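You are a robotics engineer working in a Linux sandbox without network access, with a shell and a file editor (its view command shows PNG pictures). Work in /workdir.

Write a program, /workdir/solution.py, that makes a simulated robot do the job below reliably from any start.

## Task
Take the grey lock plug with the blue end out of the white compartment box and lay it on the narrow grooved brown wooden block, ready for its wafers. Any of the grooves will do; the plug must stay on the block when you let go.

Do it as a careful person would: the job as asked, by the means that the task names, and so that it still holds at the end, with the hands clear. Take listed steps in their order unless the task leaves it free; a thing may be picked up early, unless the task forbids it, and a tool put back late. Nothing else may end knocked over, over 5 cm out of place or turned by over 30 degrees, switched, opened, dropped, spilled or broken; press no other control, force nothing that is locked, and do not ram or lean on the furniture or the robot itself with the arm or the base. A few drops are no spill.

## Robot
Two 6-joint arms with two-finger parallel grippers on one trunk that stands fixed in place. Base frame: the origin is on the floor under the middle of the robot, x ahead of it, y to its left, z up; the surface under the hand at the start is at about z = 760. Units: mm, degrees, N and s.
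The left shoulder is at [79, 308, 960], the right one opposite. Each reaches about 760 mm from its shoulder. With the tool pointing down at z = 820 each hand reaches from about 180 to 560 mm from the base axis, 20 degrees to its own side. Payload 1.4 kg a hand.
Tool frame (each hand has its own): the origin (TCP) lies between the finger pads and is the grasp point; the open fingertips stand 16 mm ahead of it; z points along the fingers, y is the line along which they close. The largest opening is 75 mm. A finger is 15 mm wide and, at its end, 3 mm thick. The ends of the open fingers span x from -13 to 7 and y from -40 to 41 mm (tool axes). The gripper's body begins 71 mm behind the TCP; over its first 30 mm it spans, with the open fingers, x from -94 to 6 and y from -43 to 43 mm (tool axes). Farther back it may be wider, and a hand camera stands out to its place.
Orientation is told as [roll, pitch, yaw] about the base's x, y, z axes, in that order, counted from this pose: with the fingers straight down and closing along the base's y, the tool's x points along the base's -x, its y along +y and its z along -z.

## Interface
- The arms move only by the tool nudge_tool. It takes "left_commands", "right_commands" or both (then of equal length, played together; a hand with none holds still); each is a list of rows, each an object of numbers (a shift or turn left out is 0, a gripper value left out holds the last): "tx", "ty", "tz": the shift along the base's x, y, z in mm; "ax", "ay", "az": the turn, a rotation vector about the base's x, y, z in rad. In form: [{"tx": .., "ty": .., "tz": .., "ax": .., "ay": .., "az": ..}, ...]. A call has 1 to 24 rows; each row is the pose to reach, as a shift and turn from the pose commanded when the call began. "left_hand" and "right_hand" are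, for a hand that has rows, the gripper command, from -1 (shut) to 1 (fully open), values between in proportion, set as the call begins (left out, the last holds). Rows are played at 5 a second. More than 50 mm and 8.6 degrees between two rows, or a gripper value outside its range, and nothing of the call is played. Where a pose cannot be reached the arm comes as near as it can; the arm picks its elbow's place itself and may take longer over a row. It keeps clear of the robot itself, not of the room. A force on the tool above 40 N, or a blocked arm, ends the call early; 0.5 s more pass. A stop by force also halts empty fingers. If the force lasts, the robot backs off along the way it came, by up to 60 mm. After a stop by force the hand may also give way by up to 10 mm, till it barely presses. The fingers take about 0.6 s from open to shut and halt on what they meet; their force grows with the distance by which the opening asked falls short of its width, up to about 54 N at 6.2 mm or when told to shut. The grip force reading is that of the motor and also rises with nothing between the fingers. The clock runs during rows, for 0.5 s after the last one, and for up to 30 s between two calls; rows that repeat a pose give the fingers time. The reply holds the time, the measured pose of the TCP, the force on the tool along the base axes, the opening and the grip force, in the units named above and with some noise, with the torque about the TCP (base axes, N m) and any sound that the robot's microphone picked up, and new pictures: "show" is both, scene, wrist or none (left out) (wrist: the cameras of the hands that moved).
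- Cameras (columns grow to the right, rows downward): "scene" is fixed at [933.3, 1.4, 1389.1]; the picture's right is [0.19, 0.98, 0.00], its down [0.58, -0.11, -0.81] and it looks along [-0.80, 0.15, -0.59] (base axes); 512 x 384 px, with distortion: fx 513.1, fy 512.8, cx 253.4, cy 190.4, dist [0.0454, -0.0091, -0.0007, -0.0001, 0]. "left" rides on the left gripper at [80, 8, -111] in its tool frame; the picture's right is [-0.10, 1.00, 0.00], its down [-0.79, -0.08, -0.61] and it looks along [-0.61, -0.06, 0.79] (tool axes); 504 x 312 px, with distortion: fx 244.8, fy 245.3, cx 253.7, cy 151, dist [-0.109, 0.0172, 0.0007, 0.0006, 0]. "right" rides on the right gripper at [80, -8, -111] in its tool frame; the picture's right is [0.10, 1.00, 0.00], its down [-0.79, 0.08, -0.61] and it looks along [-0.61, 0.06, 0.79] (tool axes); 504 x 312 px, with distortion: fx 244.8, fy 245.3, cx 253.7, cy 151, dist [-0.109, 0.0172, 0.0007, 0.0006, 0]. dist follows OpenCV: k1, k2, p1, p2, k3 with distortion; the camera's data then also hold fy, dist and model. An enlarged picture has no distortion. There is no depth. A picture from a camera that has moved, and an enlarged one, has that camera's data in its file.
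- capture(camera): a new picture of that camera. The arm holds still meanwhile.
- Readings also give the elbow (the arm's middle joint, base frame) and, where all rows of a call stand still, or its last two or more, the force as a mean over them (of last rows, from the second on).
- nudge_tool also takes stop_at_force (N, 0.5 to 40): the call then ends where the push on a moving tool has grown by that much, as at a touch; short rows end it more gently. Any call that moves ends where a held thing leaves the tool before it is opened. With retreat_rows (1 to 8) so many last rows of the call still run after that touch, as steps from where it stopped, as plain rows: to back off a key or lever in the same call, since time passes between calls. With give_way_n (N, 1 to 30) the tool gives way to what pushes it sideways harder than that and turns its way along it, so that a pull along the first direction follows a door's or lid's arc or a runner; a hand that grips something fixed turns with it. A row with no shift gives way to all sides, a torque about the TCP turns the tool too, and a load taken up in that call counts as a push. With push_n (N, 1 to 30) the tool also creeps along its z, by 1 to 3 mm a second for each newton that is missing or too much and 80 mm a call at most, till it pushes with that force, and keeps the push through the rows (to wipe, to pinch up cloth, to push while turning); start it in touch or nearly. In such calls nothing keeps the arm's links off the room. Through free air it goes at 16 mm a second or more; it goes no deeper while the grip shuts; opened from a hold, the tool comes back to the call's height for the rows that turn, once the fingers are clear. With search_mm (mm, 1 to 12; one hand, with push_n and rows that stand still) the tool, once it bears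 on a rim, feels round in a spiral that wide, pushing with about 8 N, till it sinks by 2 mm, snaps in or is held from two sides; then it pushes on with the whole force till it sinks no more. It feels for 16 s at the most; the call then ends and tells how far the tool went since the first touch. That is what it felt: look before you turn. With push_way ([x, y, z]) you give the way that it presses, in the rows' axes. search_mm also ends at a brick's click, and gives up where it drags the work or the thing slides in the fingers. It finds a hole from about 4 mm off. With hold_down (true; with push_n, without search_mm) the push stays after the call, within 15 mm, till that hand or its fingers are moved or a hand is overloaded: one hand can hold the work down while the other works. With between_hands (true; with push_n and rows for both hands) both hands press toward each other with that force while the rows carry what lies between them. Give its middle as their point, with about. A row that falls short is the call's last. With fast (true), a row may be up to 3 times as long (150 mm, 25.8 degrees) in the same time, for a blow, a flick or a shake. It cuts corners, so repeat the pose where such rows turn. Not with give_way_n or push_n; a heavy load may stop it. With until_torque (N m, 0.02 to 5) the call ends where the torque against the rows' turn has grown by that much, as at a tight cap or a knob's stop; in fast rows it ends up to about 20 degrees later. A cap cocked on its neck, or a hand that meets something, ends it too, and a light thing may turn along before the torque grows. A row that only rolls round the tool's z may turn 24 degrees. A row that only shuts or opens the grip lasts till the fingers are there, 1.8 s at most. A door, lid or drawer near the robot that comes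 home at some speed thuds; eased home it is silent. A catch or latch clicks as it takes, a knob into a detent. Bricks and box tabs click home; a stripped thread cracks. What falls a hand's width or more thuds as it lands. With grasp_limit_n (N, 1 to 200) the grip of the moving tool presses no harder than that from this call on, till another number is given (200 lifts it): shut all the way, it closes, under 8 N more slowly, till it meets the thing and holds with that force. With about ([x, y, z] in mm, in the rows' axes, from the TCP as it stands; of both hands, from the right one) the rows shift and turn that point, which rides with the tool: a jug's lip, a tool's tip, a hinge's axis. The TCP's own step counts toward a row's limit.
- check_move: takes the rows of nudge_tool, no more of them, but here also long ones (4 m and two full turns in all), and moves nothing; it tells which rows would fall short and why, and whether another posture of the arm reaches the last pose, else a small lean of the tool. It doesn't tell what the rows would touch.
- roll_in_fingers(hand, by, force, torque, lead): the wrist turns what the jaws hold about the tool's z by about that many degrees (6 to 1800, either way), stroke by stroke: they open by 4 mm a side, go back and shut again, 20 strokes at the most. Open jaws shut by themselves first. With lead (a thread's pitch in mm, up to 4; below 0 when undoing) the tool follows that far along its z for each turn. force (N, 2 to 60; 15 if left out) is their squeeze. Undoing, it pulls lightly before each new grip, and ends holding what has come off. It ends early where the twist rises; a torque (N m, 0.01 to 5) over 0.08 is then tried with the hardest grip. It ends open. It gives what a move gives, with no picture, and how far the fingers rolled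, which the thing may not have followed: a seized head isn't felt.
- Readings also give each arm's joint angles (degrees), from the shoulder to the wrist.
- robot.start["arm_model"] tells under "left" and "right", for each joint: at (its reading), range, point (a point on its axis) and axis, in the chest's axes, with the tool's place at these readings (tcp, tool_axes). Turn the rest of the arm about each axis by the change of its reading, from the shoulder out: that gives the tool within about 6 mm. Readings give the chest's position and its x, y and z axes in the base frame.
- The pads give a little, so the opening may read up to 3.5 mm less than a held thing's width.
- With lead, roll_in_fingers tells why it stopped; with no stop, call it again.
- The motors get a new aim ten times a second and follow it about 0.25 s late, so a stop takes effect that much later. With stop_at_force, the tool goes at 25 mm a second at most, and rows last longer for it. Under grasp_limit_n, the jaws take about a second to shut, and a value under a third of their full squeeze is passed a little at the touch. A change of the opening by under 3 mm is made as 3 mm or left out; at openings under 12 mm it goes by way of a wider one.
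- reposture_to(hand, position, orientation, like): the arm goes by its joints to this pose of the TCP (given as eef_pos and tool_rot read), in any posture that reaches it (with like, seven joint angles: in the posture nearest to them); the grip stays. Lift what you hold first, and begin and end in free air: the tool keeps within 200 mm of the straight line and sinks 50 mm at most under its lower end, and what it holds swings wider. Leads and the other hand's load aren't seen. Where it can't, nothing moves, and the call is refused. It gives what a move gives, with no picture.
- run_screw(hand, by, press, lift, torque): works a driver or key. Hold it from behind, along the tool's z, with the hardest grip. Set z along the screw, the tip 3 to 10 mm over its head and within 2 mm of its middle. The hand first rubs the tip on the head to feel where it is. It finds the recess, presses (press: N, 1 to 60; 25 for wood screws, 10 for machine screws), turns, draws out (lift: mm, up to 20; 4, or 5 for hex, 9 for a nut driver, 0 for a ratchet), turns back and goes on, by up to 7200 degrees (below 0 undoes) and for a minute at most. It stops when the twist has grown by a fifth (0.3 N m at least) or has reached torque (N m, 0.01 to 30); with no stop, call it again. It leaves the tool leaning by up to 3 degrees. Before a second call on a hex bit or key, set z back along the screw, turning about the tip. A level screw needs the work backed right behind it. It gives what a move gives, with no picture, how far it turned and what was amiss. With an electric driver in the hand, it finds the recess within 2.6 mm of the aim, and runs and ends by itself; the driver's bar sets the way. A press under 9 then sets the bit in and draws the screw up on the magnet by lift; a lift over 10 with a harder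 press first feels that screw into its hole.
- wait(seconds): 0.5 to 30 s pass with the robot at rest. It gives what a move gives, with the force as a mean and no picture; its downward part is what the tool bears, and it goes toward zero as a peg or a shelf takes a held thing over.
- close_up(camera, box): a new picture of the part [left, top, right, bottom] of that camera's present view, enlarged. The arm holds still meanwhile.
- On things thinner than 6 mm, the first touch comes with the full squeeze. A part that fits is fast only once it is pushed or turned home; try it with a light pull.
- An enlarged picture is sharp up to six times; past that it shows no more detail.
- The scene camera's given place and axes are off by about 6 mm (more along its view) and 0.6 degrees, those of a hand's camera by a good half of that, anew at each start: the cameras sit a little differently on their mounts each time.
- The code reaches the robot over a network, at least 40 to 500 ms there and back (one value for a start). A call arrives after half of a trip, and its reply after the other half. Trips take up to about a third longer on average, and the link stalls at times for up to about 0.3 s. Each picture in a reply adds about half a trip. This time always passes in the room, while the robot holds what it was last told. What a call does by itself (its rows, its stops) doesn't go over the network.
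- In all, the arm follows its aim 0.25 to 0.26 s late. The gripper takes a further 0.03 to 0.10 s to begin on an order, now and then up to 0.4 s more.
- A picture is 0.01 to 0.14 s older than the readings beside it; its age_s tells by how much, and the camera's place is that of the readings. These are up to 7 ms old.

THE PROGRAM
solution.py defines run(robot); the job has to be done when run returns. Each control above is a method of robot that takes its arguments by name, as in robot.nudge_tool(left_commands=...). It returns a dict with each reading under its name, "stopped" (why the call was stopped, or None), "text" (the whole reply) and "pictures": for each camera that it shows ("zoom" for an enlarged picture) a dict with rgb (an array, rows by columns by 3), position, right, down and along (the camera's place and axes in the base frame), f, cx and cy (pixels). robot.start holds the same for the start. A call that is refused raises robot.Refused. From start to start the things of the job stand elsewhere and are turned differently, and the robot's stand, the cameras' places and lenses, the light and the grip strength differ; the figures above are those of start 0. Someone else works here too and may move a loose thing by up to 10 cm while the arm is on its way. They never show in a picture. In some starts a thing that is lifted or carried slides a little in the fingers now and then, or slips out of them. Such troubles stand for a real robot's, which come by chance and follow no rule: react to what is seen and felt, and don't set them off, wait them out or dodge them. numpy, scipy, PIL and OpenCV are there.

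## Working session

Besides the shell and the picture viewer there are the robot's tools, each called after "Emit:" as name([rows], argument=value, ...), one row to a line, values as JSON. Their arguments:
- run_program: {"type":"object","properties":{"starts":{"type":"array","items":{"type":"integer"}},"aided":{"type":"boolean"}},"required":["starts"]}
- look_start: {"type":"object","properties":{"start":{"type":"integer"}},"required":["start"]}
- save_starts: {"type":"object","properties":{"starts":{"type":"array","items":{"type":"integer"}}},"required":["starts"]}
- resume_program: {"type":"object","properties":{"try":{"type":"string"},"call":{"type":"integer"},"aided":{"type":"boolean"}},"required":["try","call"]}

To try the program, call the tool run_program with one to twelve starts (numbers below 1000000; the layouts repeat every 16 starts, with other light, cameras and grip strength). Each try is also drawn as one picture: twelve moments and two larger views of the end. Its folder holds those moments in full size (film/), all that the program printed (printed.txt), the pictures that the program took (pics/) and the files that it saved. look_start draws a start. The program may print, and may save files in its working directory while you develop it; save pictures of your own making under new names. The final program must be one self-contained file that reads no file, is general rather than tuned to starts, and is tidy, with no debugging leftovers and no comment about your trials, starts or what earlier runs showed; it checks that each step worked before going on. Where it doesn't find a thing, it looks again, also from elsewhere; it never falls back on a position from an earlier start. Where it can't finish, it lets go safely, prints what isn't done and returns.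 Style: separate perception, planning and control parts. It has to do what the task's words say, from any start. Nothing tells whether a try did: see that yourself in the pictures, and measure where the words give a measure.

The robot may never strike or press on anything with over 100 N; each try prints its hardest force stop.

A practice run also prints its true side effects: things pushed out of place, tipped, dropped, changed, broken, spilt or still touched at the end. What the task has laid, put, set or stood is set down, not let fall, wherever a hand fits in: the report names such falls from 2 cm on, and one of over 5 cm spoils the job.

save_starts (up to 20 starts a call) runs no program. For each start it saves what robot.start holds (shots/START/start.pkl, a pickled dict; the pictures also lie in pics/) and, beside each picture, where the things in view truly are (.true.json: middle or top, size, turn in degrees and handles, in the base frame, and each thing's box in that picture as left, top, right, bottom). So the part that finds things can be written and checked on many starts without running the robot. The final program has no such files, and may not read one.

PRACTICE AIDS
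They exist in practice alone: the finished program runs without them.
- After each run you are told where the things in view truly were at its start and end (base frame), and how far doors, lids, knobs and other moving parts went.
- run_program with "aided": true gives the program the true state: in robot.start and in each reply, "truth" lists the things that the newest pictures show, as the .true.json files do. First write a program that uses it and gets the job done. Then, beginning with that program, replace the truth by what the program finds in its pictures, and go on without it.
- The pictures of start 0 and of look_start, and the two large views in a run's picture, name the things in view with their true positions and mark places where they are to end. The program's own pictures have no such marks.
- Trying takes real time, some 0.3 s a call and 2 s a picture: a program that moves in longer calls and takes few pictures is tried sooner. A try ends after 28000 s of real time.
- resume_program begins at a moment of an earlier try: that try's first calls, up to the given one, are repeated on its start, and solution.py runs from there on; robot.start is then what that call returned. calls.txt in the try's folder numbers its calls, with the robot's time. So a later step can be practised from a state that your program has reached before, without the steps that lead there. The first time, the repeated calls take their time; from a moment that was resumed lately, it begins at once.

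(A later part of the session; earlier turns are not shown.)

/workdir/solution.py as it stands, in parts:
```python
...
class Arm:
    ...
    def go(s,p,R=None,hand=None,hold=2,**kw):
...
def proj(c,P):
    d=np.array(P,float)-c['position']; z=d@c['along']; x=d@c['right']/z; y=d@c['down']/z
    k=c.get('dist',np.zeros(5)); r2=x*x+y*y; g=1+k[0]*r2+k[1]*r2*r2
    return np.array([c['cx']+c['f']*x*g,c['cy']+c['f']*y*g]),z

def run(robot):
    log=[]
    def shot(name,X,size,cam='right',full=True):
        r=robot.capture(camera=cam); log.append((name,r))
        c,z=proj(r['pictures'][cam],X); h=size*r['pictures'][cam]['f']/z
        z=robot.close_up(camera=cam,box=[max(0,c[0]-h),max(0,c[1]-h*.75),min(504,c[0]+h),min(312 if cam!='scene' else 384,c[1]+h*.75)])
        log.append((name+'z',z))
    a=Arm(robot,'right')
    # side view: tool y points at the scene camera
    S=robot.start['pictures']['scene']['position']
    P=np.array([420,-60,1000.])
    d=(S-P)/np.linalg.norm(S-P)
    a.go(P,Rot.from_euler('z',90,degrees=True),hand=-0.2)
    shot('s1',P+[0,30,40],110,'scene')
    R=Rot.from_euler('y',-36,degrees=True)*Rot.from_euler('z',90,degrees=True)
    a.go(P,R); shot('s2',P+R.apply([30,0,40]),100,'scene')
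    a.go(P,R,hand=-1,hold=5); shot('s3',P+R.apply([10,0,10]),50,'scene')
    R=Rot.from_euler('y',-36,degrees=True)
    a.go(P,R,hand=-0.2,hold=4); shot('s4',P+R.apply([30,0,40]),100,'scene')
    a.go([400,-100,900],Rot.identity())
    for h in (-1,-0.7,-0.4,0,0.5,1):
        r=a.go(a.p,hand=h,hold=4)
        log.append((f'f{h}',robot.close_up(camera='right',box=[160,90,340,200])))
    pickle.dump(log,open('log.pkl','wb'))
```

View /tmp/m.png

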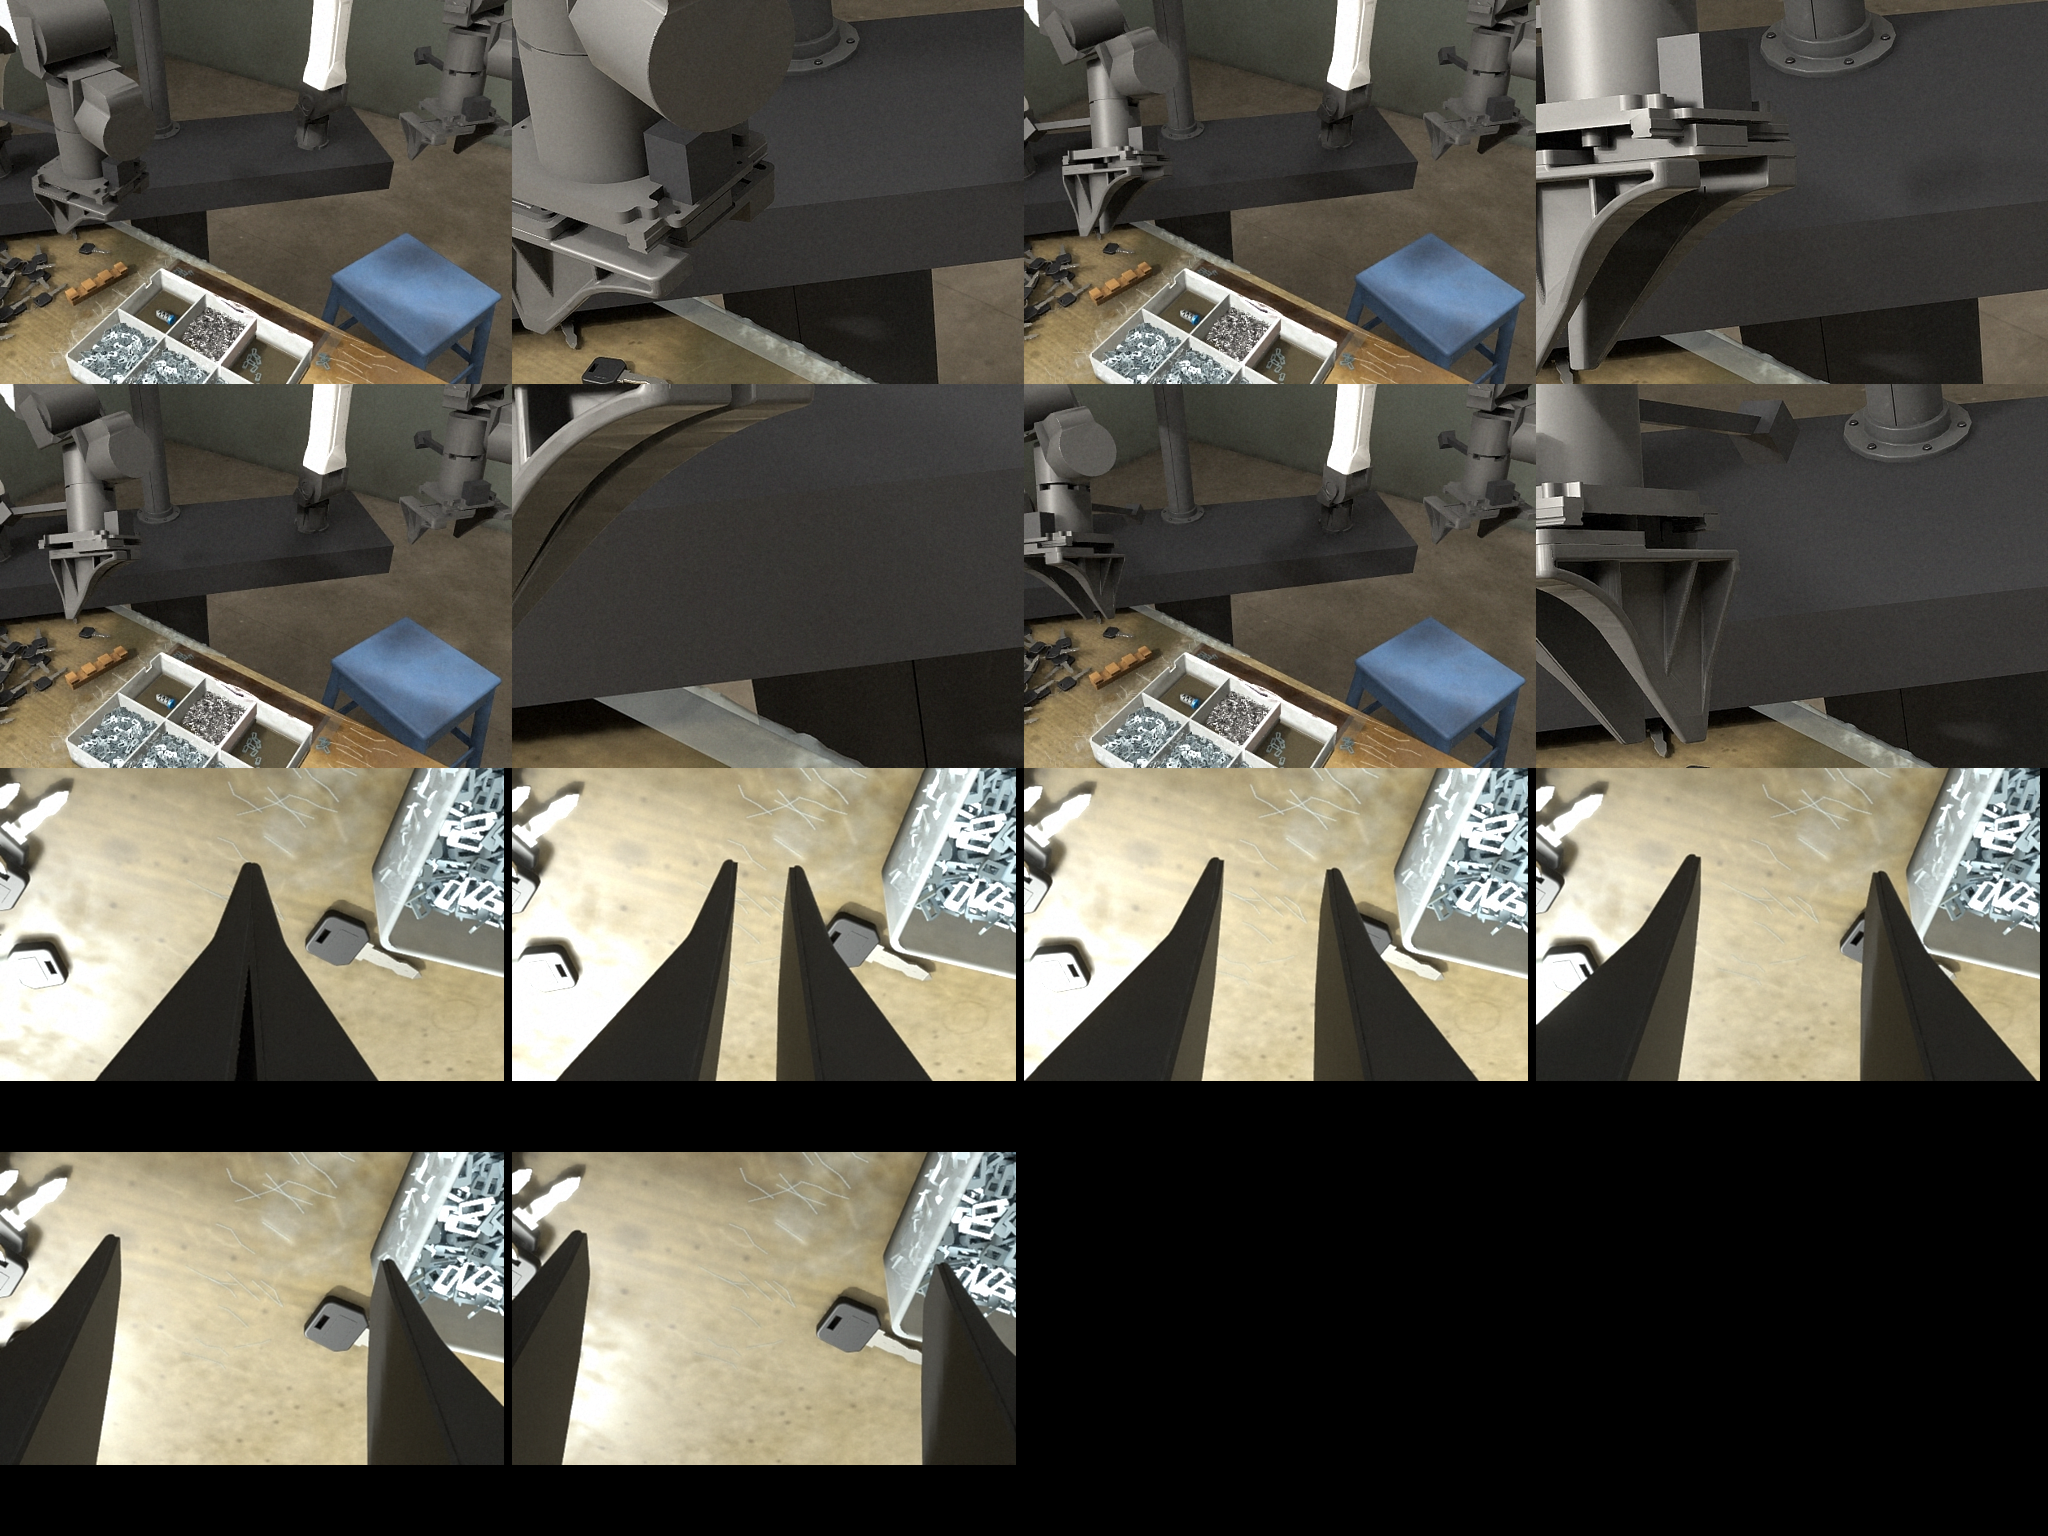

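```bash
cd /workdir; python3 - <<'EOF'
s=open('solution.py').read()
i=s.index('def run')
s=s[:i]+'''def run(robot):
    log=[]
    def shot(name,X,size,cam='right',full=True):
        c,z=proj(robot.start['pictures'][cam],X); h=size*robot.start['pictures'][cam]['f']/z
        z=robot.close_up(camera=cam,box=[max(0,c[0]-h),max(0,c[1]-h*.75),min(504,c[0]+h),min(312 if cam!='scene' else 384,c[1]+h*.75)])
        z['pose']=(a.last['right_eef_pos'],a.last['right_tool_rot'],a.last['right_opening'])
        log.append((name+'z',z))
    a=Arm(robot,'right')
    S=robot.start['pictures']['scene']['position']
    P=np.array([380,-60,900.])
    d=(S-P)/np.linalg.norm(S-P)
    el=np.degrees(np.arcsin(d[2])); az=np.degrees(np.arctan2(d[1],d[0]))
    a.go(P)
    R=Rot.from_euler('z',az,degrees=True)*Rot.from_euler('y',-el,degrees=True)*Rot.from_euler('z',90,degrees=True)
    a.go(P,R,hand=-1); shot('s2',P+R.apply([35,0,35]),85,'scene')
    shot('s3',P+R.apply([10,0,5]),45,'scene')
    R=Rot.from_euler('z',az,degrees=True)*Rot.from_euler('y',-el,degrees=True)
    a.go(P,R,hand=-0.2,hold=4); shot('s4',P+R.apply([0,0,35]),85,'scene')
    shot('s5',P+R.apply([0,0,5]),45,'scene')
    pickle.dump(log,open('log.pkl','wb'))
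'''
open('solution.py','w').write(s)
EOF
```

```text
(no output)
```

Emit:
run_program(starts=[0])

```text
start 0: the program ran to its end; ended at 13 s after 7 calls; force stops 0; side effects: none; picture: runs/005_start0/film.png
truly, at the start (base frame, mm): lock plug middle [380.0, -23.0, 770.0], turned -135.0 degrees; grooved block middle [288.0, -125.0, 769.0], turned 31.0 degrees; key ring middle [313.0, -274.0, 781.0], turned to 17.8 degrees (shut -150.0, open 150.0); key pair middle [279.0, -263.0, 785.0], turned 156.0 degrees; second key middle [336.0, -276.0, 779.0], turned to 1.8 degrees (shut -150.0, open 150.0); second key middle [322.0, -257.0, 769.0], turned to 24.1 degrees (shut -150.0, open 150.0); key ring middle [307.0, -227.0, 764.0], turned to -39.6 degrees (shut -150.0, open 150.0); key pair middle [291.0, -197.0, 764.0], turned 131.0 degrees; second key middle [354.0, -289.0, 775.0], turned to 39.9 degrees (shut -150.0, open 150.0); second key middle [314.0, -249.0, 763.0], turned to 32.5 degrees (shut -150.0, open 150.0); second key middle [291.0, -300.0, 784.0], turned to 19.4 degrees (shut -150.0, open 150.0); key ring middle [306.0, -318.0, 788.0], turned to -6.8 degrees (shut -150.0, open 150.0); key pair middle [313.0, -292.0, 777.0], turned 67.0 degrees; second key middle [282.0, -319.0, 794.0], turned to 47.5 degrees (shut -150.0, open 150.0); key pair middle [242.0, -218.0, 779.0], turned 83.0 degrees; second key middle [252.0, -223.0, 769.0], turned to 51.1 degrees (shut -150.0, open 150.0)
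truly, at the end (base frame, mm): lock plug middle [380.0, -23.0, 770.0], turned -135.0 degrees; grooved block middle [288.0, -125.0, 769.0], turned 31.0 degrees; compartment box middle [475.0, 11.0, 784.0], turned -134.0 degrees; high-window wafer middle [277.0, 7.0, 761.0], turned -141.0 degrees; key middle [490.0, -172.0, 763.0], turned 33.0 degrees; key pair middle [291.0, -197.0, 764.0], turned 131.0 degrees; raised-window wafer middle [416.0, 105.0, 761.0], turned 51.0 degrees; key ring middle [307.0, -227.0, 764.0], turned to -39.6 degrees (shut -150.0, open 150.0); high-window wafer middle [484.0, 81.0, 764.0], turned 144.0 degrees; raised-window wafer middle [474.0, 90.0, 764.0], turned -27.0 degrees; raised-window wafer middle [412.0, 111.0, 762.0], turned 156.0 degrees; centre-window wafer middle [483.0, 90.0, 764.0], turned -133.0 degrees; raised-window wafer middle [429.0, 114.0, 763.0], turned 176.0 degrees; raised-window wafer middle [417.0, 120.0, 765.0], turned -63.0 degrees; centre-window wafer middle [474.0, 101.0, 765.0], turned 33.0 degrees; raised-window wafer middle [417.0, 121.0, 764.0], turned -146.0 degrees
truly, parts that move: key ring turns from -150 (shut) to 150 (open) degrees: 17.8 at the start, 17.8 to 17.8 on the way, 17.8 at the end; second key turns from -150 (shut) to 150 (open) degrees: 1.8 at the start, 1.8 to 1.8 on the way, 1.8 at the end; second key turns from -150 (shut) to 150 (open) degrees: 24.1 at the start, 24.1 to 24.1 on the way, 24.1 at the end; key ring turns from -150 (shut) to 150 (open) degrees: -39.6 at the start, -39.6 to -39.6 on the way, -39.6 at the end; second key turns from -150 (shut) to 150 (open) degrees: 39.9 at the start, 39.9 to 39.9 on the way, 39.9 at the end; second key turns from -150 (shut) to 150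 (open) degrees: 32.5 at the start, 32.5 to 32.5 on the way, 32.5 at the end; second key turns from -150 (shut) to 150 (open) degrees: 19.4 at the start, 19.4 to 19.4 on the way, 19.4 at the end; key ring turns from -150 (shut) to 150 (open) degrees: -6.8 at the start, -6.8 to -6.8 on the way, -6.8 at the end
_tool_rot: [0.9, -0.1, 0.4]
left_force: [-0.9, -0.1, 0.6]
left_mean force: [0.06, 0.05, 0.29]
left_ft_torque: [0.01, 0.0, 0.01]
left_opening: 75.0
left_gripper_force: 0.1
left_joint angles: [-22.3, 5.8, 0.0, 101.4, 72.3, 90.8, -21.9]
left_elbow: [102.8, 318.3, 1223.0]
right_eef_pos: [379.5, -60.7, 903.8]
right_tool_rot: [1.2, -0.5, 0.1]
right_force: [-5.4, -3.3, -0.9]
right_mean force: [-5.81, -4.03, -1.47]
right_ft_torque: [0.06, 0.0, 0.02]
right_opening: 75.0
right_gripper_force: 0.0
right_joint angles: [33.1, 37.3, 0.0, 72.3, 69.3, 89.3, 33.0]
right_elbow: [211.1, -202.1, 1170.1]
right joints allow a turn about the tool's z of: [80.0, -160.0]
chest position: [-0.1, 0.1, 960.0]
chest axes: [[1.0, 0.0, 0.0], [0.0, 1.0, 0.0], [0.0, 0.0, 1.0]]
cmd [380. -60. 900.] [-41.30175931   0.          96.33223574]
clock: 6.4
left_eef_pos: [293.2, 416.0, 966.8]
left_tool_rot: [0.9, -0.1, 0.4]
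left_force: [0.2, -0.8, 0.0]
left_mean force: [-0.01, 0.15, 0.41]
left_ft_torque: [-0.03, 0.01, 0.01]
left_opening: 75.0
left_gripper_force: 0.0
left_joint angles: [-22.3, 5.8, 0.0, 101.5, 72.3, 90.8, -21.9]
left_elbow: [102.8, 318.3, 1223.0]
right_eef_pos: [380.1, -60.8, 895.7]
right_tool_rot: [-40.7, 0.0, 95.8]
right_force: [2.8, 2.6, -1.1]
right_mean force: [3.2, 3.87, -0.8]
right_ft_torque: [0.04, 0.09, 0.01]
right_opening: 0.0
right_gripper_force: 41.7
right_joint angles: [52.6, 14.9, 0.0, 119.7, 14.8, 118.3, -51.1]
right_elbow: [112.7, -229.9, 1215.0]
right joints allow a turn about the tool's z of: [180.0, -60.0]
chest position: [-0.1, 0.1, 960.0]
chest axes: [[1.0, 0.0, 0.0], [0.0, 1.0, 0.0], [0.0, 0.0, 1.0]]
cmd [380. -60. 900.] [-3.97569335e-16 -4.13017593e+01  6.33223574e+00]
clock: 11.7
left_eef_pos: [293.2, 416.0, 966.8]
left_tool_rot: [0.9, -0.1, 0.4]
left_force: [0.6, -0.2, -0.7]
left_mean force: [0.19, -0.08, 0.01]
left_ft_torque: [-0.02, 0.04, 0.0]
left_opening: 75.0
left_gripper_force: 0.0
left_joint angles: [-22.3, 5.8, 0.0, 101.5, 72.3, 90.8, -21.9]
left_elbow: [102.8, 318.3, 1223.0]
right_eef_pos: [379.5, -59.8, 897.1]
right_tool_rot: [-0.9, -41.0, 7.3]
right_force: [1.8, 4.1, -0.6]
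right_mean force: [3.15, 4.2, 0.08]
right_ft_torque: [-0.09, 0.02, -0.01]
right_opening: 30.1
right_gripper_force: 0.1
right_joint angles: [43.7, 10.3, 0.0, 118.6, 16.6, 113.7, 29.3]
right_elbow: [108.9, -254.0, 1220.1]
right joints allow a turn about the tool's z of: [90.0, -150.0]
chest position: [-0.1, 0.1, 960.0]
chest axes: [[1.0, 0.0, 0.0], [0.0, 1.0, 0.0], [0.0, 0.0, 1.0]]
```

```bash
cd /workdir; cat > /tmp/v.py <<'EOF'
import pickle,numpy as np,cv2
from scipy.spatial.transform import Rotation as Rot
log=pickle.load(open('runs/005_start0/log.pkl','rb'))
R0=np.diag([-1,1,-1.])
out=[]
for j,(n,r) in enumerate(log):
    c=r['pictures']['zoom']; p,e,o=r['pose']; R=Rot.from_euler('xyz',e,degrees=True).as_matrix()@R0
    im=cv2.resize(c['rgb'],None,fx=2,fy=2,interpolation=cv2.INTER_CUBIC)
    im=(255*(im/255.)**0.6).astype(np.uint8)
    def pr(X):
        d=p+R@np.array(X,float)-c['position']; z=d@c['along']
        return (int(round((c['cx']+c['f']*(d@c['right'])/z)*2+.5)),int(round((c['cy']+c['f']*(d@c['down'])/z)*2+.5)))
    for a in range(-100,41,10):
        for b in range(-80,21,10):
            X=(a,0,b) if j<2 else (0,a+30,b)
            cv2.circle(im,pr(X),5 if X==(0,0,0) else 2,(255,0,0) if X==(0,0,0) else (0,255,0),-1)
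    out.append(cv2.resize(im,(1024,768)))
cv2.imwrite('/tmp/m.png',np.vstack([np.hstack(out[:2]),np.hstack(out[2:])])[...,::-1])
EOF
python3 /tmp/v.py
```

```text
(no output)
```

View /tmp/m.png

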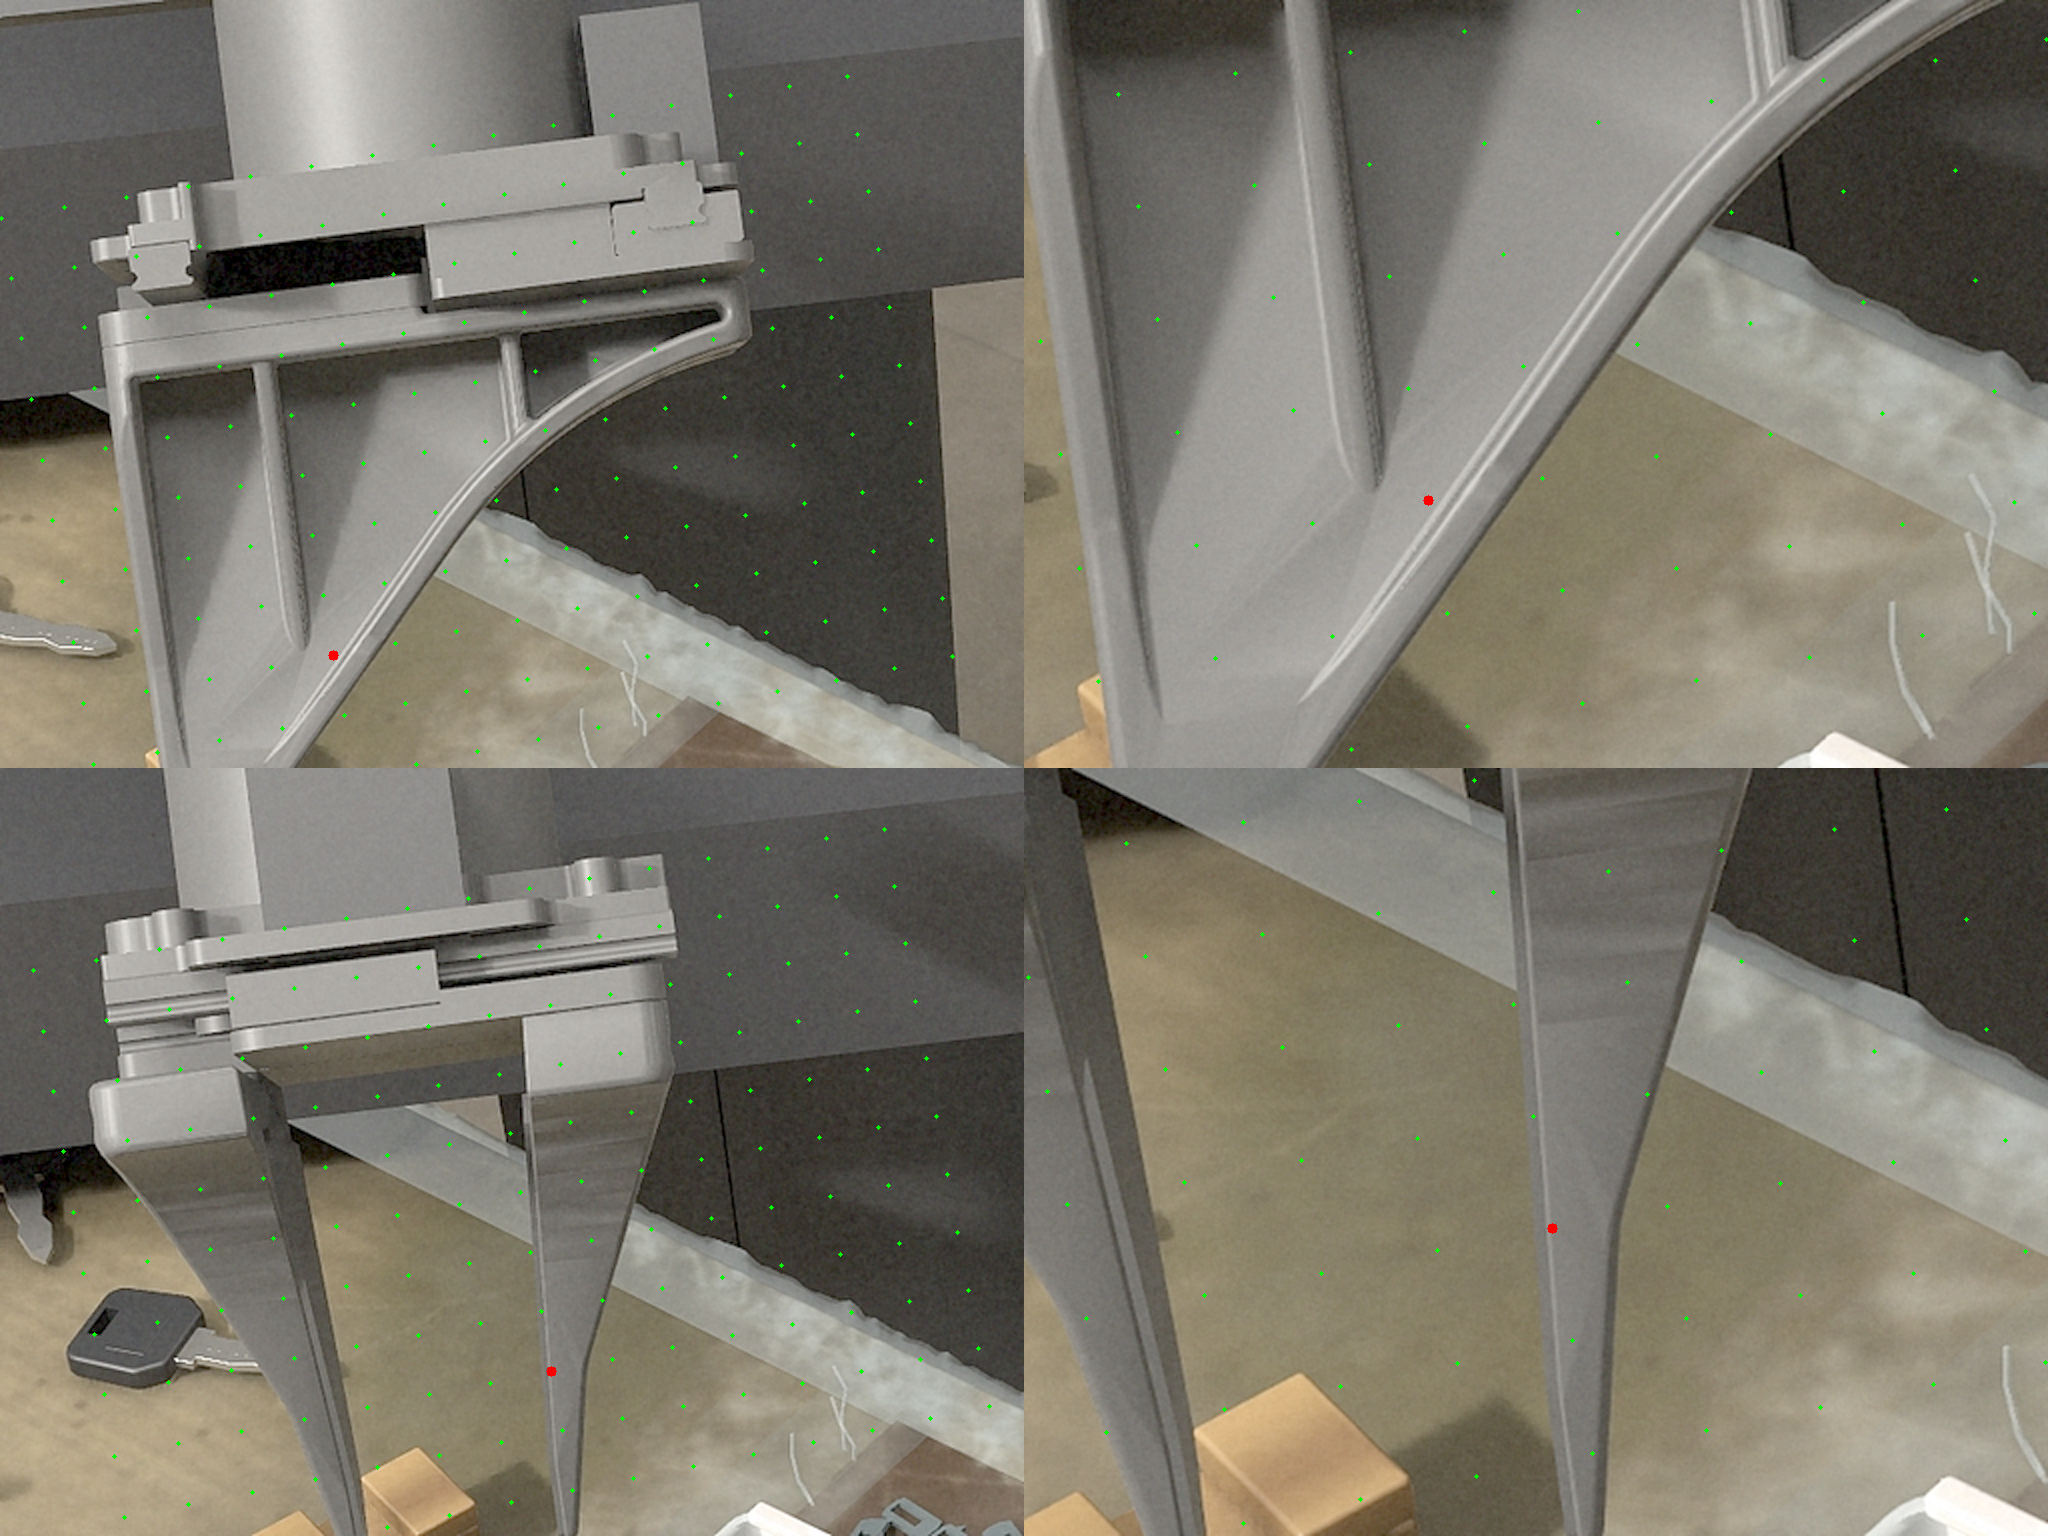

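```bash
cd /workdir; cat > /tmp/v.py <<'EOF'
import pickle,numpy as np,cv2
log=pickle.load(open('runs/003_start0/log.pkl','rb'))
c=log[1][1]['pictures']['zoom']
def bp(u,v,z):
    d=c['along']+c['right']*(u/2-c['cx'])/c['f']+c['down']*(v/2-c['cy'])/c['f']
    return c['position']+d*(z-c['position'][2])/d[2]
P=bp(452,462,769)
U=np.array([np.cos(np.pi/4),np.sin(np.pi/4),0]);V=np.array([-U[1],U[0],0])
print(P)
for n,u,v,z in [('floor corner',415,150,762),('floor left',65,450,762),('floor right',765,315,762),('div top right',890,190,808),('div top bottom',475,620,808),('left wall top a',5,265,808),('left wall top b',200,75,808),('long div a',5,420,808),('long div b',350,622,808),('outer a',560,5,808),('outer b',1000,222,808),('flange',528,500,769),('stub',340,395,769)]:
    q=bp(u,v,z)-P; print(n,round(q@U,1),round(q@V,1))
EOF
python3 /tmp/v.py; python3 -c "
import pickle
log=pickle.load(open('/workdir/runs/003_start0/log.pkl','rb'))
for n,r in log:
    for t in r.get('truth',[]):
        if 'box' in t['name']: print(n,t)
"
```

```text
[391.54840667 -31.73021815 769.        ]
floor corner -47.7 43.9
floor left -49.6 -24.1
floor right 13.9 48.2
div top right 42.5 44.4
div top bottom 44.6 -39.5
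left wall top a -44.8 -30.9
left wall top b -47.7 8.2
long div a -25.9 -49.5
long div b 32.1 -48.4
outer a -16.1 45.5
outer b 58.0 48.1
flange 12.8 0.9
stub -20.5 0.1
a {'name': 'compartment box', 'centre': [475.0, 11.0, 784.0], 'size': [272.0, 198.0, 48.0], 'yaw': -134.0, 'tilt': 0, 'foot_top_z': [760.0, 808.0]}
az {'name': 'compartment box', 'centre': [475.0, 11.0, 784.0], 'size': [272.0, 198.0, 48.0], 'yaw': -134.0, 'tilt': 0, 'foot_top_z': [760.0, 808.0]}
b {'name': 'compartment box', 'centre': [475.0, 11.0, 784.0], 'size': [272.0, 198.0, 48.0], 'yaw': -134.0, 'tilt': 0, 'foot_top_z': [760.0, 808.0]}
bz {'name': 'compartment box', 'centre': [475.0, 11.0, 784.0], 'size': [272.0, 198.0, 48.0], 'yaw': -134.0, 'tilt': 0, 'foot_top_z': [760.0, 808.0]}
c {'name': 'compartment box', 'centre': [475.0, 11.0, 784.0], 'size': [272.0, 198.0, 48.0], 'yaw': -134.0, 'tilt': 0, 'foot_top_z': [760.0, 808.0]}
cz {'name': 'compartment box', 'centre': [475.0, 11.0, 784.0], 'size': [272.0, 198.0, 48.0], 'yaw': -134.0, 'tilt': 0, 'foot_top_z': [760.0, 808.0]}
```

```bash
cd /workdir; cat > solution.py <<'EOF'
import numpy as np, pickle
from scipy.spatial.transform import Rotation as Rot
DOWN=Rot.from_matrix(np.diag([-1,1,-1.]))
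def proj(c,P):
    d=np.array(P,float)-c['position']; z=d@c['along']; x=d@c['right']/z; y=d@c['down']/z
    k=c.get('dist',np.zeros(5)); r2=x*x+y*y; g=1+k[0]*r2+k[1]*r2*r2
    return np.array([c['cx']+c['f']*x*g,c['cy']+c['f']*y*g]),z
def att(yaw,lean): return Rot.from_euler('z',yaw,degrees=True)*Rot.from_euler('y',-lean,degrees=True)
class Arm:
    def __init__(s, robot, side):
        s.r=robot; s.side=side; s.last=robot.start
    @property
    def p(s): return np.array(s.last[s.side+'_eef_pos'],float)
    @property
    def R(s): return Rot.from_euler('xyz',s.last[s.side+'_tool_rot'],degrees=True)
    def go(s,p,R=None,hand=None,hold=0,**kw):
        R=s.R if R is None else R
        d=np.array(p,float)-s.p; rv=(R*s.R.inv()).as_rotvec()
        n=int(max(1,np.ceil(np.linalg.norm(d)/25),np.ceil(np.linalg.norm(rv)/0.12)))
        rows=[dict(zip(('tx','ty','tz','ax','ay','az'),map(float,np.r_[d,rv]*min(1,(i+1)/n)))) for i in range(n+hold)]
        a={s.side+'_commands':rows}
        if hand is not None: a[s.side+'_hand']=hand
        s.last=s.r.nudge_tool(**a,**kw)
        print(s.last['clock'],'err',(s.p-p).round(1),np.degrees((s.R*R.inv()).as_rotvec()).round(1),s.last[s.side+'_force'],s.last['stopped'],s.last[s.side+'_joint angles'],[l for l in s.last['text'].split('\n') if 'reach' in l])
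        return s.last
    def settle(s,p,R,n=4):
        for i in range(n): s.go(p,R)

def run(robot):
    log=[]
    def truth():
        r=robot.capture(camera='scene'); log.append(('scene',r))
        T={t['name']:t for t in r['truth']}
        for n in ('lock plug','grooved block'):
            if n in T: print(n,T[n]['centre'],T[n]['yaw']); K[n]=T[n]
    K={t['name']:t for t in robot.start['truth']}
    def zoom(name,X,size,cam):
        c0=robot.capture(camera=cam) if cam!='scene' else robot.start
        if cam!='scene': log.append((name+'_full',c0))
        c0=c0['pictures'][cam]; H,W=c0['rgb'].shape[:2]
        c,z=proj(c0,X); h=max(size*c0['f']/z,W/12); v=h*H/W
        c=np.clip(c,[h,v],[W-h,H-v])
        z=robot.close_up(camera=cam,box=[c[0]-h,c[1]-v,c[0]+h,c[1]+v]); z['state']={k:v for k,v in a.last.items() if k.startswith('right_')}
        log.append((name,z))
    a=Arm(robot,'right'); l=Arm(robot,'left')
    zoom('sp',K['lock plug']['centre'],80,'scene'); zoom('sb',K['grooved block']['centre'],80,'scene')
    l.go([260,380,960]); a.last=l.last
    truth()
    P=np.array(K['lock plug']['centre']); R=att(45,12)
    a.go([P[0],P[1],880],R,hand=1,hold=2); zoom('p880',P,75,'right')
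    log.append(('f75',robot.close_up(camera='right',box=[160,90,340,200])));log[-1][1]['state']=a.last
    a.go([P[0],P[1],840],R,hand=-0.2,hold=3); a.settle([P[0],P[1],840],R); zoom('p840',P,45,'right')
    log.append(('f30',robot.close_up(camera='right',box=[160,90,340,200])));log[-1][1]['state']=a.last
    a.go([P[0],P[1],890],R)
    B=np.array(K['grooved block']['centre']); yaw=(K['grooved block']['yaw']-40+90)%180-90+40
    R=att(yaw,12)
    a.go([B[0],B[1],880],R,hand=-0.68,hold=2); zoom('b880',B,90,'right')
    if B[0]>240:
        a.go([B[0],B[1],830],R); a.settle([B[0],B[1],830],R); zoom('b830',B,70,'right')
        a.settle([B[0],B[1],812],R); zoom('b812',B,65,'right')
    a.go([300,-250,950],att(0,0)); truth()
    pickle.dump(log,open('log.pkl','wb'))
EOF
```

```text
(no output)
```

Emit:
run_program(starts=[16,17,18,19,20,21,22,23], aided=true)

```text
start 16: the program ran to its end; ended at 35 s after 35 calls; force stops 0; side effects: none; picture: runs/006_start16/film.png
truly, at the start (base frame, mm): lock plug middle [380.0, -23.0, 770.0], turned -135.0 degrees; grooved block middle [288.0, -125.0, 769.0], turned 31.0 degrees; high-window wafer middle [287.0, 25.0, 761.0], turned 22.0 degrees; high-window wafer middle [285.0, 4.0, 763.0], turned -85.0 degrees; high-window wafer middle [285.0, 16.0, 761.0], turned -142.0 degrees; high-window wafer middle [277.0, 7.0, 761.0], turned -141.0 degrees; high-window wafer middle [281.0, -2.0, 763.0], turned -29.0 degrees; high-window wafer middle [296.0, 4.0, 763.0], turned 20.0 degrees; high-window wafer middle [295.0, 11.0, 761.0], turned 180.0 degrees; high-window wafer middle [294.0, -1.0, 763.0], turned -9.0 degrees; high-window wafer middle [310.0, 25.0, 762.0], turned 0.0 degrees; high-window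 wafer middle [309.0, 11.0, 763.0], turned 0.0 degrees; high-window wafer middle [300.0, -7.0, 765.0], turned 43.0 degrees; high-window wafer middle [314.0, 18.0, 763.0], turned 16.0 degrees; high-window wafer middle [309.0, 2.0, 764.0], turned 103.0 degrees; high-window wafer middle [293.0, -9.0, 761.0], turned -4.0 degrees
truly, at the end (base frame, mm): lock plug middle [380.0, -23.0, 770.0], turned -135.0 degrees; grooved block middle [288.0, -125.0, 769.0], turned 31.0 degrees; key pair middle [279.0, -263.0, 785.0], turned 156.0 degrees; key ring middle [313.0, -274.0, 781.0], turned to 17.8 degrees (shut -150.0, open 150.0); second key middle [282.0, -319.0, 794.0], turned to 47.5 degrees (shut -150.0, open 150.0); second key middle [291.0, -300.0, 784.0], turned to 19.4 degrees (shut -150.0, open 150.0); key ring middle [306.0, -318.0, 788.0], turned to -6.8 degrees (shut -150.0, open 150.0); second key middle [336.0, -276.0, 779.0], turned to 1.8 degrees (shut -150.0, open 150.0); key pair middle [313.0, -292.0, 777.0], turned 67.0 degrees; key pair middle [293.0, -322.0, 789.0], turned 24.0 degrees; key pair middle [327.0, -347.0, 794.0], turned -53.0 degrees; key ring middle [265.0, -332.0, 793.0], turned to -21.3 degrees (shut -150.0, open 150.0); second key middle [322.0, -257.0, 769.0], turned to 24.1 degrees (shut -150.0, open 150.0); key pair middle [242.0, -218.0, 779.0], turned 83.0 degrees; second key middle [263.0, -295.0, 775.0], turned to -29.4 degrees (shut -150.0, open 150.0); second key middle [354.0, -289.0, 775.0], turned to 39.9 degrees (shut -150.0, open 150.0)
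truly, parts that move: key ring turns from -150 (shut) to 150 (open) degrees: 17.8 at the start, 17.8 to 17.8 on the way, 17.8 at the end; second key turns from -150 (shut) to 150 (open) degrees: 1.8 at the start, 1.8 to 1.8 on the way, 1.8 at the end; second key turns from -150 (shut) to 150 (open) degrees: 47.5 at the start, 47.5 to 47.5 on the way, 47.5 at the end; second key turns from -150 (shut) to 150 (open) degrees: 19.4 at the start, 19.4 to 19.4 on the way, 19.4 at the end; key ring turns from -150 (shut) to 150 (open) degrees: -6.8 at the start, -6.8 to -6.8 on the way, -6.8 at the end; second key turns from -150 (shut) to 150 (open) degrees: 24.1 at the start, 24.1 to 24.1 on the way, 24.1 at the end; second key turns from -150 (shut) to 150 (open) degrees: 39.9 at the start, 39.9 to 39.9 on the way, 39.9 at the end; key ring turns from -150 (shut) to 150 (open) degrees: -39.6 at the start, -39.6 to -39.6 on the way, -39.6 at the end
4.1 err [-4.4 -1.2  1.2] [0.5 0.7 0.2] [-3.0, -2.6, -1.8] None [-17.6, -3.9, 0.0, 112.8, 71.4, 91.0, -17.6] []
lock plug [380.0, -23.0, 770.0] -135.0
grooved block [288.0, -125.0, 769.0] 31.0
7.8 err [-1.8 -2.1  2.3] [ 0.1  0.1 -0.7] [-3.5, -3.2, -0.8] None [40.9, 33.9, 0.0, 81.9, 52.2, 89.2, -3.3] []
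10.9 err [3.1 2.1 4.8] [ 0.4 -0.6 -0.1] [0.1, -0.4, 1.6] None [40.9, 37.0, 0.0, 85.8, 44.6, 89.2, -3.9] []
11.9 err [ 0.1 -0.3 -0.7] [ 0.  -0.1  0.4] [2.0, 1.0, 1.6] None [41.0, 37.0, 0.0, 87.0, 43.9, 89.2, -4.3] []
12.9 err [-0.4 -0.3 -1.5] [-0.1 -0.1  0.2] [-1.4, -1.9, 0.9] None [41.0, 37.1, 0.0, 87.0, 43.9, 89.2, -4.1] []
14.0 err [-0.8 -0.6 -1.8] [-0.1  0.1  0.2] [-8.0, -6.6, 0.3] None [41.0, 37.3, 0.0, 86.8, 44.2, 89.2, -4.1] []
15.0 err [ 0.9  0.2 -0.5] [-0.2  0.2  0.1] [-3.8, -3.8, 0.3] None [40.9, 37.6, 0.0, 85.9, 44.8, 89.2, -4.1] []
17.8 err [-1.  -1.4 -9.4] [-0.9  1.1  0.1] [0.0, -0.5, -2.8] None [40.9, 35.6, 0.0, 79.7, 54.3, 89.2, -4.1] []
20.1 err [-1.2  4.7  5.8] [ 0.5 -0.3  0.6] [2.0, 2.4, 0.3] None [38.0, 5.6, 0.0, 119.7, 42.2, 91.1, 6.4] []
22.4 err [3.6 1.3 3.8] [ 0.6 -0.9 -0.4] [-0.5, 0.1, 2.0] None [37.2, 11.0, 0.0, 126.8, 29.2, 91.5, 6.4] []
23.4 err [-0.3 -1.3 -1.7] [-0.2  0.1 -0.3] [-1.4, -0.1, 0.9] None [37.2, 11.9, 0.0, 127.2, 29.1, 91.4, 6.4] []
24.4 err [-0.7 -1.2 -1.3] [-0.2  0.1 -0.2] [1.6, 0.8, -0.1] None [37.3, 11.9, 0.0, 127.2, 29.3, 91.4, 6.4] []
25.4 err [-1.3 -0.9 -1.5] [-0.3  0.2  0.1] [0.0, -0.1, 0.2] None [37.4, 11.9, 0.0, 127.2, 29.3, 91.4, 6.2] []
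26.4 err [-1.3 -1.3 -1.3] [-0.3  0.3 -0. ] [-0.6, -0.6, -1.0] None [37.3, 11.9, 0.0, 127.1, 29.4, 91.4, 6.2] []
28.3 err [4.2 2.9 7.9] [ 1.  -0.8 -0.1] [-0.5, 0.3, 2.4] None [37.1, 13.1, 0.0, 128.1, 25.6, 91.0, 6.1] []
29.3 err [-1.8 -0.3 -1.2] [0.  0.  0.2] [0.3, 0.8, 2.2] None [37.5, 14.2, 0.0, 129.2, 24.7, 91.3, 6.2] []
30.4 err [-2.6 -2.2 -2.5] [-0.3  0.7  0. ] [-2.2, -2.1, 1.4] None [37.2, 14.6, 0.0, 129.1, 25.0, 91.1, 6.1] []
31.3 err [-0.9 -0.3 -1.7] [-0.2  0.1  0.1] [-1.6, -1.9, -0.7] None [37.4, 14.6, 0.0, 128.8, 24.9, 91.3, 6.2] []
34.7 err [ 0.3  1.9 -2.6] [-0.3  0.1  0.6] [-5.2, 0.1, -2.3] None [10.6, 4.3, 0.0, 107.6, 68.3, 90.3, 10.0] []
lock plug [380.0, -23.0, 770.0] -135.0
grooved block [288.0, -125.0, 769.0] 31.0

start 17: the program ran to its end; ended at 31 s after 35 calls; force stops 0; side effects: none; picture: runs/006_start17/film.png
truly, at the start (base frame, mm): lock plug middle [450.0, 48.0, 770.0], turned -135.0 degrees; grooved block middle [380.0, -40.0, 769.0], turned 110.0 degrees; key pair middle [313.0, -147.0, 779.0], turned 83.0 degrees; second key middle [323.0, -152.0, 769.0], turned to 51.1 degrees (shut -150.0, open 150.0); key ring middle [302.0, -155.0, 769.0], turned to -28.9 degrees (shut -150.0, open 150.0); key pair middle [267.0, -156.0, 769.0], turned -168.0 degrees; key ring middle [301.0, -179.0, 774.0], turned to -40.8 degrees (shut -150.0, open 150.0); key middle [333.0, -157.0, 763.0], turned -38.0 degrees; key pair middle [349.0, -192.0, 785.0], turned 157.0 degrees; high-window wafer middle [347.0, 78.0, 761.0], turned -141.0 degrees; high-window wafer middle [358.0, 96.0, 761.0], turned 22.0 degrees; high-window wafer middle [356.0, 75.0, 763.0], turned -85.0 degrees; high-window wafer middle [356.0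, 87.0, 761.0], turned -142.0 degrees; high-window wafer middle [352.0, 69.0, 763.0], turned -29.0 degrees; key pair middle [361.0, -126.0, 764.0], turned 131.0 degrees; key middle [269.0, -63.0, 763.0], turned 65.0 degrees
truly, at the end (base frame, mm): lock plug middle [450.0, 48.0, 770.0], turned -135.0 degrees; grooved block middle [380.0, -40.0, 769.0], turned 110.0 degrees; key ring middle [336.0, -261.0, 793.0], turned to -21.3 degrees (shut -150.0, open 150.0); key pair middle [305.0, -279.0, 790.0], turned -142.0 degrees; second key middle [352.0, -248.0, 794.0], turned to 47.5 degrees (shut -150.0, open 150.0); key ring middle [332.0, -267.0, 786.0], turned to 6.0 degrees (shut -150.0, open 150.0); second key middle [310.0, -270.0, 783.0], turned to -48.9 degrees (shut -150.0, open 150.0); key pair middle [364.0, -251.0, 789.0], turned 24.0 degrees; key middle [312.0, -257.0, 776.0], turned 147.0 degrees; second key middle [362.0, -229.0, 784.0], turned to 19.4 degrees (shut -150.0, open 150.0); second key middle [366.0, -276.0, 787.0], turned to 37.5 degrees (shut -150.0, open 150.0); key ring middle [377.0, -247.0, 788.0], turned to -6.8 degrees (shut -150.0, open 150.0); key ring middle [326.0, -245.0, 773.0], turned to -0.7 degrees (shut -150.0, open 150.0); second key middle [334.0, -224.0, 775.0], turned to -29.4 degrees (shut -150.0, open 150.0); key middle [288.0, -241.0, 776.0], turned 71.0 degrees; second key middle [300.0, -218.0, 771.0], turned to 0.5 degrees (shut -150.0, open 150.0)
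truly, parts that move: second key turns from -150 (shut) to 150 (open) degrees: 51.1 at the start, 51.1 to 51.1 on the way, 51.1 at the end; key ring turns from -150 (shut) to 150 (open) degrees: -28.9 at the start, -28.9 to -28.9 on the way, -28.9 at the end; key ring turns from -150 (shut) to 150 (open) degrees: -40.8 at the start, -40.8 to -40.8 on the way, -40.8 at the end; second key turns from -150 (shut) to 150 (open) degrees: 51.1 at the start, 51.1 to 51.1 on the way, 51.1 at the end; second key turns from -150 (shut) to 150 (open) degrees: 9 at the start, 9 to 9 on the way, 9 at the end; key ring turns from -150 (shut) to 150 (open) degrees: -39.6 at the start, -39.6 to -39.6 on the way, -39.6 at the end; key ring turns from -150 (shut) to 150 (open) degrees: 17.8 at the start, 17.8 to 17.8 on the way, 17.8 at the end; key ring turns from -150 (shut) to 150 (open) degrees: -39.6 at the start, -39.6 to -39.6 on the way, -39.6 at the end
18.0, -3.1, 0.0, 112.1, 71.1, 90.1, -18.0] []
lock plug [450.0, 48.0, 770.0] -135.0
grooved block [380.0, -40.0, 769.0] 110.0
6.4 err [ -4.  -10.8   8. ] [-0.3  0.  -3.1] [-0.5, -1.7, 1.7] None [41.2, 68.5, 0.0, 17.9, 81.8, 90.0, -0.7] ["right hand out of reach, approached as far as the arm can: row 10 (row 10: the arm can't take that pose from this posture; short by 12.0 mm and 2.0 degrees)"]
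8.8 err [-5.  -0.3 -1.9] [-0.2  0.2  0.2] [-8.7, -7.8, -1.1] None [42.1, 66.0, 0.0, 34.3, 68.0, 89.4, -3.0] []
9.6 err [0.3 2.4 1.3] [ 0.4 -0.1  0.3] [-7.6, -7.2, -0.1] None [41.9, 68.4, 0.0, 28.9, 70.4, 89.0, -3.3] []
10.5 err [ 0.7  1.2 -0.3] [ 0.4 -0.1  0.2] [0.9, 2.7, 1.8] None [41.8, 68.1, 0.0, 29.9, 69.8, 89.1, -3.3] []
11.4 err [-0.6  0.5  0.1] [-0.1  0.4  0.2] [-4.3, -2.5, 0.9] None [41.8, 69.6, 0.0, 26.9, 72.0, 89.2, -3.3] []
12.3 err [ 0.  0. -4.] [-0.1  0.4  0. ] [0.5, 1.0, 0.2] None [41.7, 69.3, 0.0, 28.5, 70.7, 89.1, -3.2] []
14.1 err [  0.   -0.2 -19.7] [ 0.5 -0.6  0.2] [-2.8, -2.3, 0.2] None [41.8, 70.6, 0.0, 17.9, 78.8, 89.3, -3.3] ["right hand out of reach, approached as far as the arm can: row 2 (row 2: the arm can't take that pose from this posture; short by 9.0 mm and 0.0 degrees)"]
17.2 err [ 0.6 -2.7 -9.4] [-1.1 -0.2 -0.6] [4.0, 3.7, 0.8] None [40.2, 33.7, 0.0, 84.6, 57.9, 79.8, -68.9] []
18.7 err [0.6 0.4 9.1] [ 0.6 -1.1 -0.1] [-0.2, 0.5, 2.5] None [40.3, 34.7, 0.0, 90.6, 49.2, 79.0, -69.3] []
19.6 err [-3.2 -2.6 -4. ] [-0.5  0.4  0.2] [-0.7, 1.6, -0.8] None [40.2, 36.6, 0.0, 90.6, 49.3, 78.8, -69.6] []
20.6 err [ 0.3  1.4 -0.4] [-0.   0.1  0.3] [-6.0, -5.5, 0.1] None [40.3, 36.8, 0.0, 89.3, 49.9, 78.7, -69.6] []
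21.4 err [1.6 1.2 0.1] [0.2 0.1 0. ] [0.6, 1.9, 0.0] None [40.1, 36.8, 0.0, 89.3, 49.7, 78.6, -69.5] []
22.3 err [ 0.9  0.5 -0.7] [0.1 0.1 0. ] [1.4, 2.5, 0.0] None [40.1, 36.8, 0.0, 89.5, 49.6, 78.6, -69.5] []
23.6 err [0.3 1.6 6.6] [ 0.6 -0.5 -0.1] [-2.7, -2.7, 2.2] None [40.3, 37.1, 0.0, 91.7, 46.2, 78.7, -69.2] []
24.4 err [-1.7 -1.1 -1.9] [-0.1  0.3 -0.1] [-0.2, -0.3, 1.2] None [40.2, 38.1, 0.0, 92.0, 45.9, 78.7, -69.2] []
25.3 err [-1.5 -1.2 -3.2] [-0.3  0.5 -0.2] [-4.8, -3.3, 0.8] None [40.1, 38.5, 0.0, 91.7, 46.2, 78.7, -69.2] []
26.2 err [ 0.  -0.6 -2.3] [-0.3  0.1  0.1] [-2.0, -1.9, -0.1] None [40.2, 38.4, 0.0, 91.6, 46.0, 78.9, -69.5] []
30.8 err [ 2.2  3.8 -2.8] [-0.   0.5  0.5] [2.9, 1.8, -0.2] None [10.7, 5.1, 0.0, 106.8, 68.5, 89.9, 10.2] []
lock plug [450.0, 48.0, 770.0] -135.0
grooved block [380.0, -40.0, 769.0] 110.0

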